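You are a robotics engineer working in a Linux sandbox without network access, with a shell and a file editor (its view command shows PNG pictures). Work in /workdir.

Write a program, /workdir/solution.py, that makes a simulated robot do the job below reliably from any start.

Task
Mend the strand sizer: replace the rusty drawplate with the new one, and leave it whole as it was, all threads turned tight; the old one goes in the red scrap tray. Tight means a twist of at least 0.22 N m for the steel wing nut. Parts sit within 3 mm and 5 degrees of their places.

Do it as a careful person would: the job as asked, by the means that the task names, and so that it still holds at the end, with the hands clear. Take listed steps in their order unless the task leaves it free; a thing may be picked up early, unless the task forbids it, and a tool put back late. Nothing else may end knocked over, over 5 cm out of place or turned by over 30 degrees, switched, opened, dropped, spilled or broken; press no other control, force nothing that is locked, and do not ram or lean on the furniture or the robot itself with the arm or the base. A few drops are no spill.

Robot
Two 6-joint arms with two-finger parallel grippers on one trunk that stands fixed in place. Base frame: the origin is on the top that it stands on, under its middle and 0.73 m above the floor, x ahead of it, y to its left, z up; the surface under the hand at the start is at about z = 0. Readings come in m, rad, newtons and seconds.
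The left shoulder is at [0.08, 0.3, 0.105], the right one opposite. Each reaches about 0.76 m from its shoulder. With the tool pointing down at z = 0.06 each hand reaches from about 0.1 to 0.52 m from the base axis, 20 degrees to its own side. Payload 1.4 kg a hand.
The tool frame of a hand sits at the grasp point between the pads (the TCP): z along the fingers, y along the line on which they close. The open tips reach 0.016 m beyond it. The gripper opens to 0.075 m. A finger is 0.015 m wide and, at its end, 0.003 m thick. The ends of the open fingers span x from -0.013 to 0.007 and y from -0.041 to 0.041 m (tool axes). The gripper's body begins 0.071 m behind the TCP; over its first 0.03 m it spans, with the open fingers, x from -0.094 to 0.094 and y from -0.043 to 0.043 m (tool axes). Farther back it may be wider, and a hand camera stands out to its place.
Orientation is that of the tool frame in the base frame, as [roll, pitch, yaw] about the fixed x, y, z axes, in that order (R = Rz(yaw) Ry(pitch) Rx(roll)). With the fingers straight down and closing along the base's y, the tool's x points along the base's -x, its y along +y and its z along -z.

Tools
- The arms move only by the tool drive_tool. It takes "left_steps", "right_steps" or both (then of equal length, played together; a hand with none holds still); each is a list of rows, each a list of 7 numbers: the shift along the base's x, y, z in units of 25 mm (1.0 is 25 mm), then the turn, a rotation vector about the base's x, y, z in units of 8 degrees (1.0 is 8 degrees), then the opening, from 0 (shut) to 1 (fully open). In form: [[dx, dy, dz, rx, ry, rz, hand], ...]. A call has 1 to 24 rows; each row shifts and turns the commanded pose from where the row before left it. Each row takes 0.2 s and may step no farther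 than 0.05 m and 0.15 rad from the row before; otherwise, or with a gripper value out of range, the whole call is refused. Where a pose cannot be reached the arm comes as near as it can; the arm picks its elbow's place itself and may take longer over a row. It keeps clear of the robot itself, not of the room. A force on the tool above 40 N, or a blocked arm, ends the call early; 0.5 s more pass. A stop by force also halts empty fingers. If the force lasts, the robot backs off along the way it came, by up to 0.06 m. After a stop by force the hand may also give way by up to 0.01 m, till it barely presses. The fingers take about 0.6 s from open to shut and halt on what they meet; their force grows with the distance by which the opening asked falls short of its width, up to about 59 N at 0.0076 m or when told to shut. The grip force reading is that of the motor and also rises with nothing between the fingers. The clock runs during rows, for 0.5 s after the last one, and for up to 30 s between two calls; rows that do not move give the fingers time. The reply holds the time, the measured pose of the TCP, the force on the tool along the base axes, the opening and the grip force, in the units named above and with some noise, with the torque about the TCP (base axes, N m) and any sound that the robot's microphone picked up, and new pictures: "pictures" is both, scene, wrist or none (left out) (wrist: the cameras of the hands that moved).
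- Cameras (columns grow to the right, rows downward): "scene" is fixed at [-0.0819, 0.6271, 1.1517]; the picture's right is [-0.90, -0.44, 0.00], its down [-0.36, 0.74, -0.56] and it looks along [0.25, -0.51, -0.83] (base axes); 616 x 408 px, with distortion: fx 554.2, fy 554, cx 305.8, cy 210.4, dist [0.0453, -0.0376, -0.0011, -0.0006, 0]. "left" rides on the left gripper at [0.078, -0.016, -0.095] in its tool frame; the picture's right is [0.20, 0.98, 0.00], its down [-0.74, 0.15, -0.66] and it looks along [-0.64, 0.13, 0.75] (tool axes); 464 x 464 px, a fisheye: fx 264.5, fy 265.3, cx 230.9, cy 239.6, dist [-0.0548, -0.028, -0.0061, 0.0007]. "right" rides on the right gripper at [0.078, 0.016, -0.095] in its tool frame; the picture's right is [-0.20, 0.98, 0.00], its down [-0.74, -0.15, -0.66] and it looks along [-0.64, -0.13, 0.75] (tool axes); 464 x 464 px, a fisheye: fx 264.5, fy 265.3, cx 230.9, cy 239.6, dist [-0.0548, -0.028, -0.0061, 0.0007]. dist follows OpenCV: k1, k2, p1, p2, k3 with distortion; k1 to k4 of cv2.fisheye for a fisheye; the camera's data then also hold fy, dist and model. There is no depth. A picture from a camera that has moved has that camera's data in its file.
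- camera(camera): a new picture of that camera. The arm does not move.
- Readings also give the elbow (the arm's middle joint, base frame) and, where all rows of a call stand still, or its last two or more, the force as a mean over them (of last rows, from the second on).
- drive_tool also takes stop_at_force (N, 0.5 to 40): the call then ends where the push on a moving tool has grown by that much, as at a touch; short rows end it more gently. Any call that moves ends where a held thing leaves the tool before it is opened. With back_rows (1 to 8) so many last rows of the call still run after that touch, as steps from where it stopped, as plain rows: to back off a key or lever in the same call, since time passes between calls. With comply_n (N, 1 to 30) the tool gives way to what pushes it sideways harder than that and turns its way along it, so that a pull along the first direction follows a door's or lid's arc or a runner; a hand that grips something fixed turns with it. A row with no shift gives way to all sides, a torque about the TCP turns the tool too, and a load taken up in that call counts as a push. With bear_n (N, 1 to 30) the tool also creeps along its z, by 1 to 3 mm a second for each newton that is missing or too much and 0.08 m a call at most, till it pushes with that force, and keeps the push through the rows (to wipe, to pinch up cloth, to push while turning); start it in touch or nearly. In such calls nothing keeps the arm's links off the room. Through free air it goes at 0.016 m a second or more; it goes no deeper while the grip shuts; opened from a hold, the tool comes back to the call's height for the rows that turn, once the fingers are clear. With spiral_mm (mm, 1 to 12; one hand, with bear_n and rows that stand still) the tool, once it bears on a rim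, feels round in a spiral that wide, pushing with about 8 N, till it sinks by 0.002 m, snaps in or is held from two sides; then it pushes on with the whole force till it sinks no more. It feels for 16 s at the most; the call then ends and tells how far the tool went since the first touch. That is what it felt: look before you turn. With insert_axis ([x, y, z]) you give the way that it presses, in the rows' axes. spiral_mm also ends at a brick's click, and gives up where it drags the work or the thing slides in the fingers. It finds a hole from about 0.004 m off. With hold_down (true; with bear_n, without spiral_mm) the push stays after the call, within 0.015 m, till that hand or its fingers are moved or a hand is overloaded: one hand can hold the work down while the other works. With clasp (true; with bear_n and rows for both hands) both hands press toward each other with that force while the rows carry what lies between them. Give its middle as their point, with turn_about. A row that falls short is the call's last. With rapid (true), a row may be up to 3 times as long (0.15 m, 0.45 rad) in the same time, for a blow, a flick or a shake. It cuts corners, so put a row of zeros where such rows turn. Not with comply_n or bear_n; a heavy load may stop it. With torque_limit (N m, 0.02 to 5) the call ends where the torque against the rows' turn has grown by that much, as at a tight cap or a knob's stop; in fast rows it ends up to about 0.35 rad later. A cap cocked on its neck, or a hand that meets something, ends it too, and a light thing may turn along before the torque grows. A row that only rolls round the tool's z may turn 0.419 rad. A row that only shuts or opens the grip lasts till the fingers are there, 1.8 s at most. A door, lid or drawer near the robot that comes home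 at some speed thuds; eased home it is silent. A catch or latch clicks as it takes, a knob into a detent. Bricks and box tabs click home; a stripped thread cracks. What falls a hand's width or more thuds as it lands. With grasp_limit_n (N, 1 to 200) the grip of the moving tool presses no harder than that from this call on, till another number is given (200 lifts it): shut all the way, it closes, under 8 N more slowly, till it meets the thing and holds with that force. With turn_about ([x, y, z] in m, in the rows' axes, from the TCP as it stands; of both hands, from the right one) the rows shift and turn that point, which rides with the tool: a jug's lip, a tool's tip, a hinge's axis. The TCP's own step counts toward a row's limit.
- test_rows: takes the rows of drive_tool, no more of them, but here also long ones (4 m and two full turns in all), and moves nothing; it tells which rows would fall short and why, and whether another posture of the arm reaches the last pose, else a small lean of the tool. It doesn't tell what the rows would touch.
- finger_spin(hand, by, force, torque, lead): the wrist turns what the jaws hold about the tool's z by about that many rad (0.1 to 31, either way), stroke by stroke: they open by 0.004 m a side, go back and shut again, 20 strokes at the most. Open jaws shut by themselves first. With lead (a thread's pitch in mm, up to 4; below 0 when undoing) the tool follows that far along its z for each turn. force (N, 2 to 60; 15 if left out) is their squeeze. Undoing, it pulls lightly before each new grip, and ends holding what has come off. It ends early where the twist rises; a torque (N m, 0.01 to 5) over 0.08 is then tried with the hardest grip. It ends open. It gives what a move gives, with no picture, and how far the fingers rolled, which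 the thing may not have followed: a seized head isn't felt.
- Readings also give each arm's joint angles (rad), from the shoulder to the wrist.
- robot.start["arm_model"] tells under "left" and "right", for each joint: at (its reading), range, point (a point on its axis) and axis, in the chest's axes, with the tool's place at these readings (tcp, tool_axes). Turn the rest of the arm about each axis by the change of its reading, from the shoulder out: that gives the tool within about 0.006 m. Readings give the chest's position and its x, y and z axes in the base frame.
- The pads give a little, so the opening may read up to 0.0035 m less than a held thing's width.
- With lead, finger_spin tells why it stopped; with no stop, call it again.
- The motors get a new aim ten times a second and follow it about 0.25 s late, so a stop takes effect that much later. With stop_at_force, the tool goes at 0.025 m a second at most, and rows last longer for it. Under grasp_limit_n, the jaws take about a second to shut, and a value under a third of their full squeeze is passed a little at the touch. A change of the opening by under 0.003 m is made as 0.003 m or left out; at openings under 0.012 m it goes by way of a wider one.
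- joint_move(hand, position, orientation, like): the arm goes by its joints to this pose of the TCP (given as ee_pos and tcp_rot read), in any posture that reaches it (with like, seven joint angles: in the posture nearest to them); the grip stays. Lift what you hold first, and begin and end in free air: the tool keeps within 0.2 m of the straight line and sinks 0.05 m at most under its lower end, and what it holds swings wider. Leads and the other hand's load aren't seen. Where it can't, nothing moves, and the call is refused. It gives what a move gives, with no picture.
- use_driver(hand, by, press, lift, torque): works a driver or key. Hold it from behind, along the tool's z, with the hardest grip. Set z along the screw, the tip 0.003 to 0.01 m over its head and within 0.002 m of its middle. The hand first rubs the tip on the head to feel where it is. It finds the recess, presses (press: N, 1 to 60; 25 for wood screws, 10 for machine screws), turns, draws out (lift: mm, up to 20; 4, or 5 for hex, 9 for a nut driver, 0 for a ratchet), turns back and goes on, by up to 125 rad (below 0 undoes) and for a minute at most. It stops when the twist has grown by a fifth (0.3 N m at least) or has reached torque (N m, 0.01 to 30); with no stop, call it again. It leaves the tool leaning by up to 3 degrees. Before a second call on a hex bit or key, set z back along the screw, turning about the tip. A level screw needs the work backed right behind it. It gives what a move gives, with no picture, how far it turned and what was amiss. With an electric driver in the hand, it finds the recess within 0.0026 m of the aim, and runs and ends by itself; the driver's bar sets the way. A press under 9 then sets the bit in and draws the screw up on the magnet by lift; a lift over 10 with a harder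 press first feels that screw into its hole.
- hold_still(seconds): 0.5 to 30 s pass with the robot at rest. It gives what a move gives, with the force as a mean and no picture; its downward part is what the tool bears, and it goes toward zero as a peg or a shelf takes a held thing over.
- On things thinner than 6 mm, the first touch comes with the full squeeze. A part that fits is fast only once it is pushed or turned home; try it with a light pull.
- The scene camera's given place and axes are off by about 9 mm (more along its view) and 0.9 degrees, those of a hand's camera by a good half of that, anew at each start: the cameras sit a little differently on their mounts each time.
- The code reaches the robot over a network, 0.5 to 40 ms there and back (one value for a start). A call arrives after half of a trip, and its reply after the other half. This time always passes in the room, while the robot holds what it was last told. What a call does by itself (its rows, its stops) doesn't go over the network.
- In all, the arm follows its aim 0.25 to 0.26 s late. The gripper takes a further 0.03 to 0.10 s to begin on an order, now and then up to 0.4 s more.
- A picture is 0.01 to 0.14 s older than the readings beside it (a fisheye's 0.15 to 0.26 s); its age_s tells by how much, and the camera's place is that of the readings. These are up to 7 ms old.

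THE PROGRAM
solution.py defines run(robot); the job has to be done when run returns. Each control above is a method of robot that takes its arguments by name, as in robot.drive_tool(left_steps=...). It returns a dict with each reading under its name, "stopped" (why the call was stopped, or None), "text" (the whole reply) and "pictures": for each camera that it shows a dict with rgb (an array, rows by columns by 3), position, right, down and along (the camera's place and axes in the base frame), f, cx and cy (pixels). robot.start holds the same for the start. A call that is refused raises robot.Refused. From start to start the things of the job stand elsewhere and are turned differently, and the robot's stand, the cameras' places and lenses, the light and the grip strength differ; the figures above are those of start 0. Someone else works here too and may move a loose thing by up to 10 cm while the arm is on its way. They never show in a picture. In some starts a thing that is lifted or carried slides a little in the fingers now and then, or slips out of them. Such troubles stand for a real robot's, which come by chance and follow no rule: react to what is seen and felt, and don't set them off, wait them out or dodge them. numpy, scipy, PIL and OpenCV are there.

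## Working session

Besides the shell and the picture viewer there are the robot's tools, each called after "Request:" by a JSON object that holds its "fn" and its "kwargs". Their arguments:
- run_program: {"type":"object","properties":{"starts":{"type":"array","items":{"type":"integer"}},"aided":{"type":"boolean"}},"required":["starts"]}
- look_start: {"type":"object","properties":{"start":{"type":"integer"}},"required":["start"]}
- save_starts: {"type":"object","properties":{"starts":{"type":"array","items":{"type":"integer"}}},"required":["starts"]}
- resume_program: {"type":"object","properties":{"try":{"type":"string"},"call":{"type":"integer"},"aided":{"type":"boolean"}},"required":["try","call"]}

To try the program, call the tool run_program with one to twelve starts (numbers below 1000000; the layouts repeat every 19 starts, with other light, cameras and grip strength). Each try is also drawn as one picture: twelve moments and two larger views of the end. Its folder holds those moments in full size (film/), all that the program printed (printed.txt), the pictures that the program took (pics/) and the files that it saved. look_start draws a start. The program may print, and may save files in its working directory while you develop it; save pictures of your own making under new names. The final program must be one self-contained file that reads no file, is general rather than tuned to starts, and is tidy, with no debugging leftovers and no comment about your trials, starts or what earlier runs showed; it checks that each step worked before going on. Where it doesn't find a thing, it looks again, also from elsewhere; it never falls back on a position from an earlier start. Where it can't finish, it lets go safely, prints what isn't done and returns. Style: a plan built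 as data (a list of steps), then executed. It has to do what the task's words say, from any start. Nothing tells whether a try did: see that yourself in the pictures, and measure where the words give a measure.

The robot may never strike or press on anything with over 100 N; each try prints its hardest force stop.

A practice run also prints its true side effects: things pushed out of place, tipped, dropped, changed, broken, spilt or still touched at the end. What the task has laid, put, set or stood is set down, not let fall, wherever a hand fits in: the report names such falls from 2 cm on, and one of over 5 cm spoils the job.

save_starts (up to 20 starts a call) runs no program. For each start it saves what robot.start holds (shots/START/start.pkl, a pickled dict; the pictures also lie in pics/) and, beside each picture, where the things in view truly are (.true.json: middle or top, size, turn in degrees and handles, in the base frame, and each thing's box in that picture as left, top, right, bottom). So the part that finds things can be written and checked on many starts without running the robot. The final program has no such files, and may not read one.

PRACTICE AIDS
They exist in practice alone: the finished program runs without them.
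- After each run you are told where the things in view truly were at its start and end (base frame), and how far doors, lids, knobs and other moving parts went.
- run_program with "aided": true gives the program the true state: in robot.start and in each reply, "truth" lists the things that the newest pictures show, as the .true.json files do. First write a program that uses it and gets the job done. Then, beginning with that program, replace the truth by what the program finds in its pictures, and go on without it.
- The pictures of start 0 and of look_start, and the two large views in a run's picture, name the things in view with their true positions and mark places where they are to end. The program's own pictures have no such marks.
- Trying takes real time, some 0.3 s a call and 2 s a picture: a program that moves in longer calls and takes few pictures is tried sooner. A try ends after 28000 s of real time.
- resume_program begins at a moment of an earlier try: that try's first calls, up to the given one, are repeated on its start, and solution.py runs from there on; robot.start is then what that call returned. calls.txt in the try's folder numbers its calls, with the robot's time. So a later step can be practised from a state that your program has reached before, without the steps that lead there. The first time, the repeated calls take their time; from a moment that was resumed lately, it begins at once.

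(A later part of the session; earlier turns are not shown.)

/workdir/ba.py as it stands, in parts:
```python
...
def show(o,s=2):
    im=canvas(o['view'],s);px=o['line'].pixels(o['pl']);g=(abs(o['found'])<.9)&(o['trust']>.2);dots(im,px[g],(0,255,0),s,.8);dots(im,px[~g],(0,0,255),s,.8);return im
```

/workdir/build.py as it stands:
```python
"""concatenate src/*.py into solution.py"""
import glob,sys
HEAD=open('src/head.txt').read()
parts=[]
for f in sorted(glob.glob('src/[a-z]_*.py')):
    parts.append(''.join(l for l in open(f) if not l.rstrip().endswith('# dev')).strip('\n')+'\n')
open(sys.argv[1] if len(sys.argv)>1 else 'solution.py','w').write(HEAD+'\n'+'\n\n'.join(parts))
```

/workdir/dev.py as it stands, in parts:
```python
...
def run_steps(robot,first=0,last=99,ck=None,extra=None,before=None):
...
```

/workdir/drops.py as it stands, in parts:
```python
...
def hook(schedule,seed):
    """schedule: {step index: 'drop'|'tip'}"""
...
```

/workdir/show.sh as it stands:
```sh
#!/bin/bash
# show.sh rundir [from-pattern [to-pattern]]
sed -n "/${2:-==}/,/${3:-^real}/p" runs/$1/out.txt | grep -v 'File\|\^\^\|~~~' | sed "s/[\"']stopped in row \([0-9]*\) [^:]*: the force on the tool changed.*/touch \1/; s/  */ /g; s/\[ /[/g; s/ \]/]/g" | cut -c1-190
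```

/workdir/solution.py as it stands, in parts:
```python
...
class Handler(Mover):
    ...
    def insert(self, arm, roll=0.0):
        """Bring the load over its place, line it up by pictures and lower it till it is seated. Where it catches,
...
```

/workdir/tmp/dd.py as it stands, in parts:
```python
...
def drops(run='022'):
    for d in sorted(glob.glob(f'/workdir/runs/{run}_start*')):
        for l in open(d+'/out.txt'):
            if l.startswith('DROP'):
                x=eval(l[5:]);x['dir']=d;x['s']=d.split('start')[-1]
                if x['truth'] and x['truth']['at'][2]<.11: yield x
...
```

Request:
{"fn": "run_program", "kwargs": {"starts": [179,180,181,182,183,184,185,186,187,188,189,190]}}

```text
start 179: the program ran to its end; ended at 864 s after 536 calls; force stops 0; side effects: none; picture: runs/037_start179/film.png
truly, at the start (base frame, m): new drawplate middle [0.28, -0.29, 0.034], turned -90.0 degrees; green clamp bar middle [0.28, -0.04, 0.088], turned -90.0 degrees; brass collar middle [0.28, 0.034, 0.103], turned -90.0 degrees; brass collar middle [0.28, -0.114, 0.103], turned -90.0 degrees; steel wing nut middle [0.28, 0.034, 0.122], turned -90.0 degrees; steel wing nut middle [0.28, -0.114, 0.122], turned -90.0 degrees; rusty drawplate middle [0.28, -0.04, 0.052], turned -90.0 degrees; sizer scrap top [0.3, 0.22, 0.004], turned -90.0 degrees; red scrap tray middle [0.3, 0.22, 0.015], turned -90.0 degrees; leaflet middle [0.545, -0.004, 0.133], turned -79.0 degrees; narrow key stave middle [0.385, 0.72, 0.073], turned 180.0 degrees
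truly, at the end (base frame, m): new drawplate middle [0.28, -0.04, 0.052], turned -90.0 degrees; green clamp bar middle [0.279, -0.041, 0.088], turned -90.0 degrees; brass collar middle [0.28, 0.034, 0.103], turned -113.0 degrees; brass collar middle [0.28, -0.113, 0.103], turned -99.0 degrees; steel wing nut middle [0.28, 0.034, 0.122], turned 12.0 degrees; steel wing nut middle [0.28, -0.114, 0.122], turned -92.0 degrees; rusty drawplate middle [0.285, 0.219, 0.005], turned -90.0 degrees; sizer scrap top [0.3, 0.22, 0.004], turned -90.0 degrees; red scrap tray middle [0.3, 0.22, 0.015], turned -90.0 degrees; narrow key stave middle [0.385, 0.72, 0.073], turned 180.0 degrees; leaflet middle [0.545, -0.004, 0.133], turned -79.0 degrees
The sizer is mended, and the rusty plate lies in the scrap tray.

start 180: the program ran to its end; ended at 922 s after 553 calls; force stops 0; side effects: none; picture: runs/037_start180/film.png
truly, at the start (base frame, m): new drawplate middle [0.28, -0.19, 0.034], turned -90.0 degrees; green clamp bar middle [0.28, 0.06, 0.088], turned -90.0 degrees; brass collar middle [0.28, 0.134, 0.103], turned -90.0 degrees; brass collar middle [0.28, -0.014, 0.103], turned -90.0 degrees; steel wing nut middle [0.28, 0.134, 0.122], turned -90.0 degrees; steel wing nut middle [0.28, -0.014, 0.122], turned -90.0 degrees; rusty drawplate middle [0.28, 0.06, 0.052], turned -90.0 degrees; sizer scrap top [0.3, 0.32, 0.004], turned -90.0 degrees; red scrap tray middle [0.3, 0.32, 0.015], turned -90.0 degrees; leaflet middle [0.565, 0.17, 0.133], turned -74.0 degrees
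truly, at the end (base frame, m): new drawplate middle [0.28, 0.059, 0.052], turned -90.0 degrees; green clamp bar middle [0.28, 0.061, 0.088], turned -90.0 degrees; brass collar middle [0.279, 0.134, 0.103], turned -42.0 degrees; brass collar middle [0.279, -0.014, 0.103], turned -96.0 degrees; steel wing nut middle [0.28, 0.134, 0.122], turned 16.0 degrees; steel wing nut middle [0.28, -0.014, 0.122], turned -77.0 degrees; rusty drawplate middle [0.282, 0.321, 0.005], turned 93.0 degrees; sizer scrap top [0.3, 0.32, 0.004], turned -90.0 degrees; red scrap tray middle [0.3, 0.32, 0.015], turned -90.0 degrees; leaflet middle [0.565, 0.17, 0.133], turned -74.0 degrees
Trouble: the left collar is not where it was
The sizer is mended, and the rusty plate lies in the scrap tray.

start 181: the program ran to its end; ended at 850 s after 555 calls; force stops 0; side effects: none; picture: runs/037_start181/film.png
truly, at the start (base frame, m): new drawplate middle [0.28, -0.29, 0.034], turned -90.0 degrees; green clamp bar middle [0.28, -0.04, 0.088], turned -90.0 degrees; brass collar middle [0.28, 0.034, 0.103], turned -90.0 degrees; brass collar middle [0.28, -0.114, 0.103], turned -90.0 degrees; steel wing nut middle [0.28, 0.034, 0.122], turned -90.0 degrees; steel wing nut middle [0.28, -0.114, 0.122], turned -90.0 degrees; rusty drawplate middle [0.28, -0.04, 0.052], turned -90.0 degrees; sizer scrap top [0.3, 0.22, 0.004], turned -90.0 degrees; red scrap tray middle [0.3, 0.22, 0.015], turned -90.0 degrees; leaflet middle [0.542, -0.168, 0.133], turned -95.0 degrees; narrow key stave middle [0.385, 0.72, 0.073], turned 180.0 degrees
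truly, at the end (base frame, m): new drawplate middle [0.28, -0.04, 0.052], turned -90.0 degrees; green clamp bar middle [0.28, -0.04, 0.088], turned -90.0 degrees; brass collar middle [0.28, 0.035, 0.103], turned -83.0 degrees; brass collar middle [0.279, -0.114, 0.103], turned -139.0 degrees; steel wing nut middle [0.28, 0.034, 0.122], turned 4.0 degrees; steel wing nut middle [0.28, -0.114, 0.122], turned -86.0 degrees; rusty drawplate middle [0.281, 0.219, 0.005], turned -91.0 degrees; sizer scrap top [0.3, 0.22, 0.004], turned -90.0 degrees; red scrap tray middle [0.3, 0.22, 0.015], turned -90.0 degrees; leaflet middle [0.542, -0.168, 0.133], turned -95.0 degrees
The sizer is mended, and the rusty plate lies in the scrap tray.

start 182: the program ran to its end; ended at 1021 s after 530 calls; force stops 0; side effects: none; picture: runs/037_start182/film.png
truly, at the start (base frame, m): new drawplate middle [0.18, -0.39, 0.034], turned -90.0 degrees; green clamp bar middle [0.18, -0.14, 0.088], turned -90.0 degrees; brass collar middle [0.18, -0.066, 0.103], turned -90.0 degrees; brass collar middle [0.18, -0.214, 0.103], turned -90.0 degrees; steel wing nut middle [0.18, -0.066, 0.122], turned -90.0 degrees; steel wing nut middle [0.18, -0.214, 0.122], turned -90.0 degrees; rusty drawplate middle [0.18, -0.14, 0.052], turned -90.0 degrees; sizer scrap top [0.2, 0.12, 0.004], turned -90.0 degrees; leaflet middle [0.429, -0.275, 0.133], turned -82.0 degrees; red scrap tray middle [0.2, 0.12, 0.015], turned -90.0 degrees; narrow key stave middle [0.285, 0.62, 0.073], turned 180.0 degrees; narrow key stave middle [0.285, 0.715, 0.073], turned 180.0 degrees
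truly, at the end (base frame, m): new drawplate middle [0.18, -0.14, 0.052], turned -90.0 degrees; green clamp bar middle [0.18, -0.141, 0.088], turned -90.0 degrees; brass collar middle [0.18, -0.066, 0.103], turned -115.0 degrees; brass collar middle [0.181, -0.214, 0.103], turned -144.0 degrees; steel wing nut middle [0.18, -0.066, 0.122], turned -57.0 degrees; steel wing nut middle [0.18, -0.214, 0.122], turned -75.0 degrees; rusty drawplate middle [0.18, 0.121, 0.005], turned -91.0 degrees; sizer scrap top [0.2, 0.12, 0.004], turned -90.0 degrees; leaflet middle [0.429, -0.275, 0.133], turned -82.0 degrees; red scrap tray middle [0.2, 0.12, 0.015], turned -90.0 degrees
The sizer is mended, and the rusty plate lies in the scrap tray.

start 183: the program ran to its end; ended at 891 s after 523 calls; force stops 0; side effects: none; picture: runs/037_start183/film.png
truly, at the start (base frame, m): new drawplate middle [0.23, -0.29, 0.034], turned -90.0 degrees; green clamp bar middle [0.23, -0.04, 0.088], turned -90.0 degrees; brass collar middle [0.23, 0.034, 0.103], turned -90.0 degrees; brass collar middle [0.23, -0.114, 0.103], turned -90.0 degrees; steel wing nut middle [0.23, 0.034, 0.122], turned -90.0 degrees; steel wing nut middle [0.23, -0.114, 0.122], turned -90.0 degrees; rusty drawplate middle [0.23, -0.04, 0.052], turned -90.0 degrees; sizer scrap top [0.25, 0.22, 0.004], turned -90.0 degrees; leaflet middle [0.49, -0.154, 0.133], turned -70.0 degrees; red scrap tray middle [0.25, 0.22, 0.015], turned -90.0 degrees; narrow key stave middle [0.335, 0.72, 0.073], turned 180.0 degrees
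truly, at the end (base frame, m): new drawplate middle [0.23, -0.04, 0.052], turned -90.0 degrees; green clamp bar middle [0.23, -0.041, 0.088], turned -90.0 degrees; brass collar middle [0.23, 0.033, 0.103], turned -59.0 degrees; brass collar middle [0.23, -0.114, 0.103], turned -132.0 degrees; steel wing nut middle [0.23, 0.034, 0.122], turned 2.0 degrees; steel wing nut middle [0.23, -0.114, 0.122], turned -77.0 degrees; rusty drawplate middle [0.234, 0.221, 0.005], turned -90.0 degrees; sizer scrap top [0.25, 0.22, 0.004], turned -90.0 degrees; red scrap tray middle [0.25, 0.22, 0.015], turned -90.0 degrees; leaflet middle [0.49, -0.154, 0.133], turned -70.0 degrees
The sizer is mended, and the rusty plate lies in the scrap tray.

start 184: the program ran to its end; ended at 912 s after 568 calls; force stops 0; side effects: none; picture: runs/037_start184/film.png
truly, at the start (base frame, m): new drawplate middle [0.23, -0.39, 0.034], turned -90.0 degrees; green clamp bar middle [0.23, -0.14, 0.088], turned -90.0 degrees; brass collar middle [0.23, -0.066, 0.103], turned -90.0 degrees; brass collar middle [0.23, -0.214, 0.103], turned -90.0 degrees; steel wing nut middle [0.23, -0.066, 0.122], turned -90.0 degrees; steel wing nut middle [0.23, -0.214, 0.122], turned -90.0 degrees; rusty drawplate middle [0.23, -0.14, 0.052], turned -90.0 degrees; sizer scrap top [0.25, 0.12, 0.004], turned -90.0 degrees; leaflet middle [0.497, -0.22, 0.133], turned -79.0 degrees; red scrap tray middle [0.25, 0.12, 0.015], turned -90.0 degrees; narrow key stave middle [0.335, 0.62, 0.073], turned 180.0 degrees
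truly, at the end (base frame, m): new drawplate middle [0.23, -0.141, 0.052], turned -90.0 degrees; green clamp bar middle [0.23, -0.139, 0.088], turned -90.0 degrees; brass collar middle [0.23, -0.066, 0.103], turned -96.0 degrees; brass collar middle [0.229, -0.214, 0.103], turned -169.0 degrees; steel wing nut middle [0.23, -0.066, 0.122], turned -76.0 degrees; steel wing nut middle [0.23, -0.214, 0.122], turned 78.0 degrees; rusty drawplate middle [0.234, 0.119, 0.005], turned -95.0 degrees; sizer scrap top [0.25, 0.12, 0.004], turned -90.0 degrees; red scrap tray middle [0.25, 0.12, 0.015], turned -90.0 degrees; leaflet middle [0.497, -0.22, 0.133], turned -79.0 degrees
Trouble: the fingers did not close on the left collar
Trouble: the right collar has slipped out of the fingers
The sizer is mended, and the rusty plate lies in the scrap tray.

start 185: the program ran to its end; ended at 945 s after 549 calls; force stops 0; side effects: none; picture: runs/037_start185/film.png
truly, at the start (base frame, m): new drawplate middle [0.23, -0.29, 0.034], turned -90.0 degrees; green clamp bar middle [0.23, -0.04, 0.088], turned -90.0 degrees; brass collar middle [0.23, 0.034, 0.103], turned -90.0 degrees; brass collar middle [0.23, -0.114, 0.103], turned -90.0 degrees; steel wing nut middle [0.23, 0.034, 0.122], turned -90.0 degrees; steel wing nut middle [0.23, -0.114, 0.122], turned -90.0 degrees; rusty drawplate middle [0.23, -0.04, 0.052], turned -90.0 degrees; sizer scrap top [0.25, 0.22, 0.004], turned -90.0 degrees; red scrap tray middle [0.25, 0.22, 0.015], turned -90.0 degrees; leaflet middle [0.488, -0.02, 0.133], turned -99.0 degrees; narrow key stave middle [0.335, 0.72, 0.073], turned 180.0 degrees
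truly, at the end (base frame, m): new drawplate middle [0.23, -0.04, 0.052], turned -90.0 degrees; green clamp bar middle [0.231, -0.039, 0.088], turned -90.0 degrees; brass collar middle [0.23, 0.035, 0.103], turned -87.0 degrees; brass collar middle [0.23, -0.113, 0.103], turned 22.0 degrees; steel wing nut middle [0.23, 0.034, 0.122], turned -5.0 degrees; steel wing nut middle [0.23, -0.114, 0.122], turned -62.0 degrees; rusty drawplate middle [0.231, 0.225, 0.005], turned -88.0 degrees; sizer scrap top [0.25, 0.22, 0.004], turned -90.0 degrees; red scrap tray middle [0.25, 0.22, 0.015], turned -90.0 degrees; leaflet middle [0.488, -0.02, 0.133], turned -99.0 degrees; narrow key stave middle [0.335, 0.72, 0.073], turned 180.0 degrees
Trouble: the right wing nut is not where it was
The sizer is mended, and the rusty plate lies in the scrap tray.

start 186: the program ran to its end; ended at 780 s after 514 calls; force stops 0; side effects: none; picture: runs/037_start186/film.png
truly, at the start (base frame, m): new drawplate middle [0.23, -0.34, 0.034], turned -90.0 degrees; green clamp bar middle [0.23, -0.09, 0.088], turned -90.0 degrees; brass collar middle [0.23, -0.016, 0.103], turned -90.0 degrees; brass collar middle [0.23, -0.164, 0.103], turned -90.0 degrees; steel wing nut middle [0.23, -0.016, 0.122], turned -90.0 degrees; steel wing nut middle [0.23, -0.164, 0.122], turned -90.0 degrees; rusty drawplate middle [0.23, -0.09, 0.052], turned -90.0 degrees; sizer scrap top [0.25, 0.17, 0.004], turned -90.0 degrees; red scrap tray middle [0.25, 0.17, 0.015], turned -90.0 degrees; leaflet middle [0.514, -0.013, 0.133], turned -96.0 degrees; narrow key stave middle [0.335, 0.67, 0.073], turned 180.0 degrees
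truly, at the end (base frame, m): new drawplate middle [0.23, -0.09, 0.052], turned -90.0 degrees; green clamp bar middle [0.23, -0.09, 0.088], turned -90.0 degrees; brass collar middle [0.231, -0.016, 0.103], turned -122.0 degrees; brass collar middle [0.23, -0.165, 0.103], turned -142.0 degrees; steel wing nut middle [0.23, -0.016, 0.122], turned -68.0 degrees; steel wing nut middle [0.23, -0.164, 0.122], turned -89.0 degrees; rusty drawplate middle [0.234, 0.173, 0.005], turned -87.0 degrees; sizer scrap top [0.25, 0.17, 0.004], turned -90.0 degrees; red scrap tray middle [0.25, 0.17, 0.015], turned -90.0 degrees; leaflet middle [0.514, -0.013, 0.133], turned -96.0 degrees
The sizer is mended, and the rusty plate lies in the scrap tray.

start 187: the program ran to its end; ended at 883 s after 538 calls; force stops 0; side effects: none; picture: runs/037_start187/film.png
truly, at the start (base frame, m): new drawplate middle [0.23, -0.29, 0.034], turned -90.0 degrees; green clamp bar middle [0.23, -0.04, 0.088], turned -90.0 degrees; brass collar middle [0.23, 0.034, 0.103], turned -90.0 degrees; brass collar middle [0.23, -0.114, 0.103], turned -90.0 degrees; steel wing nut middle [0.23, 0.034, 0.122], turned -90.0 degrees; steel wing nut middle [0.23, -0.114, 0.122], turned -90.0 degrees; rusty drawplate middle [0.23, -0.04, 0.052], turned -90.0 degrees; sizer scrap top [0.25, 0.22, 0.004], turned -90.0 degrees; red scrap tray middle [0.25, 0.22, 0.015], turned -90.0 degrees; leaflet middle [0.576, -0.048, 0.133], turned -77.0 degrees; narrow key stave middle [0.335, 0.72, 0.073], turned 180.0 degrees
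truly, at the end (base frame, m): new drawplate middle [0.23, -0.04, 0.052], turned -90.0 degrees; green clamp bar middle [0.23, -0.04, 0.088], turned -90.0 degrees; brass collar middle [0.23, 0.034, 0.103], turned -87.0 degrees; brass collar middle [0.23, -0.114, 0.103], turned -132.0 degrees; steel wing nut middle [0.23, 0.034, 0.122], turned -3.0 degrees; steel wing nut middle [0.23, -0.114, 0.122], turned -82.0 degrees; rusty drawplate middle [0.23, 0.223, 0.005], turned -90.0 degrees; sizer scrap top [0.25, 0.22, 0.004], turned -90.0 degrees; red scrap tray middle [0.25, 0.22, 0.015], turned -90.0 degrees; leaflet middle [0.576, -0.048, 0.133], turned -77.0 degrees
Trouble: the clamp bar is not where it was
The sizer is mended, and the rusty plate lies in the scrap tray.

start 188: the program ran to its end; ended at 873 s after 558 calls; force stops 0; side effects: none; picture: runs/037_start188/film.png
truly, at the start (base frame, m): new drawplate middle [0.28, -0.24, 0.034], turned -90.0 degrees; green clamp bar middle [0.28, 0.01, 0.088], turned -90.0 degrees; brass collar middle [0.28, 0.084, 0.103], turned -90.0 degrees; brass collar middle [0.28, -0.064, 0.103], turned -90.0 degrees; steel wing nut middle [0.28, 0.084, 0.122], turned -90.0 degrees; steel wing nut middle [0.28, -0.064, 0.122], turned -90.0 degrees; rusty drawplate middle [0.28, 0.01, 0.052], turned -90.0 degrees; sizer scrap top [0.3, 0.27, 0.004], turned -90.0 degrees; red scrap tray middle [0.3, 0.27, 0.015], turned -90.0 degrees; leaflet middle [0.566, -0.117, 0.133], turned -109.0 degrees
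truly, at the end (base frame, m): new drawplate middle [0.28, 0.01, 0.052], turned -90.0 degrees; green clamp bar middle [0.279, 0.01, 0.088], turned -90.0 degrees; brass collar middle [0.28, 0.083, 0.103], turned -134.0 degrees; brass collar middle [0.279, -0.064, 0.103], turned -12.0 degrees; steel wing nut middle [0.28, 0.084, 0.122], turned 11.0 degrees; steel wing nut middle [0.28, -0.064, 0.122], turned -85.0 degrees; rusty drawplate middle [0.28, 0.268, 0.005], turned -89.0 degrees; sizer scrap top [0.3, 0.27, 0.004], turned -90.0 degrees; red scrap tray middle [0.3, 0.27, 0.015], turned -90.0 degrees; leaflet middle [0.566, -0.117, 0.133], turned -109.0 degrees
Trouble: the rusty plate is not where it was
The sizer is mended, and the rusty plate lies in the scrap tray.

start 189: the program ran to its end; ended at 842 s after 547 calls; force stops 0; side effects: none; picture: runs/037_start189/film.png
truly, at the start (base frame, m): new drawplate middle [0.28, -0.29, 0.034], turned -90.0 degrees; green clamp bar middle [0.28, -0.04, 0.088], turned -90.0 degrees; steel wing nut middle [0.28, 0.034, 0.122], turned -90.0 degrees; steel wing nut middle [0.28, -0.114, 0.122], turned -90.0 degrees; rusty drawplate middle [0.28, -0.04, 0.052], turned -90.0 degrees; sizer scrap top [0.3, 0.22, 0.004], turned -90.0 degrees; red scrap tray middle [0.3, 0.22, 0.015], turned -90.0 degrees; leaflet middle [0.56, 0.004, 0.133], turned -82.0 degrees; narrow key stave middle [0.385, 0.72, 0.073], turned 180.0 degrees
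truly, at the end (base frame, m): new drawplate middle [0.28, -0.04, 0.052], turned -90.0 degrees; green clamp bar middle [0.28, -0.041, 0.088], turned -90.0 degrees; brass collar middle [0.279, 0.035, 0.103], turned -80.0 degrees; brass collar middle [0.279, -0.114, 0.103], turned -110.0 degrees; steel wing nut middle [0.28, 0.034, 0.122], turned 2.0 degrees; steel wing nut middle [0.28, -0.114, 0.122], turned -90.0 degrees; rusty drawplate middle [0.278, 0.22, 0.005], turned -93.0 degrees; sizer scrap top [0.3, 0.22, 0.004], turned -90.0 degrees; red scrap tray middle [0.3, 0.22, 0.015], turned -90.0 degrees; narrow key stave middle [0.385, 0.72, 0.073], turned 180.0 degrees; leaflet middle [0.56, 0.004, 0.133], turned -82.0 degrees
Trouble: the right collar is not where it was
The sizer is mended, and the rusty plate lies in the scrap tray.

start 190: the program ran to its end; ended at 1101 s after 659 calls; force stops 0; side effects: none; picture: runs/037_start190/film.png
truly, at the start (base frame, m): new drawplate middle [0.23, -0.29, 0.034], turned -90.0 degrees; green clamp bar middle [0.23, -0.04, 0.088], turned -90.0 degrees; brass collar middle [0.23, 0.034, 0.103], turned -90.0 degrees; brass collar middle [0.23, -0.114, 0.103], turned -90.0 degrees; steel wing nut middle [0.23, 0.034, 0.122], turned -90.0 degrees; steel wing nut middle [0.23, -0.114, 0.122], turned -90.0 degrees; sizer scrap top [0.25, 0.22, 0.004], turned -90.0 degrees; red scrap tray middle [0.25, 0.22, 0.015], turned -90.0 degrees; leaflet middle [0.525, -0.066, 0.133], turned -109.0 degrees; narrow key stave middle [0.335, 0.72, 0.073], turned 180.0 degrees
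truly, at the end (base frame, m): new drawplate middle [0.23, -0.041, 0.052], turned -90.0 degrees; green clamp bar middle [0.23, -0.04, 0.088], turned -90.0 degrees; brass collar middle [0.231, 0.034, 0.103], turned 2.0 degrees; brass collar middle [0.229, -0.114, 0.103], turned -131.0 degrees; steel wing nut middle [0.23, 0.034, 0.122], turned -8.0 degrees; steel wing nut middle [0.23, -0.114, 0.122], turned -83.0 degrees; rusty drawplate middle [0.233, 0.223, 0.005], turned -88.0 degrees; sizer scrap top [0.25, 0.22, 0.004], turned -90.0 degrees; red scrap tray middle [0.25, 0.22, 0.015], turned -90.0 degrees; leaflet middle [0.525, -0.066, 0.133], turned -109.0 degrees
Trouble: the new plate sits askew in the fingers
Trouble: the clamp bar has slipped out of the fingers
Trouble: the left collar is not where it was
Trouble: the left collar is nowhere to be seen
The sizer is mended, and the rusty plate lies in the scrap tray.
```

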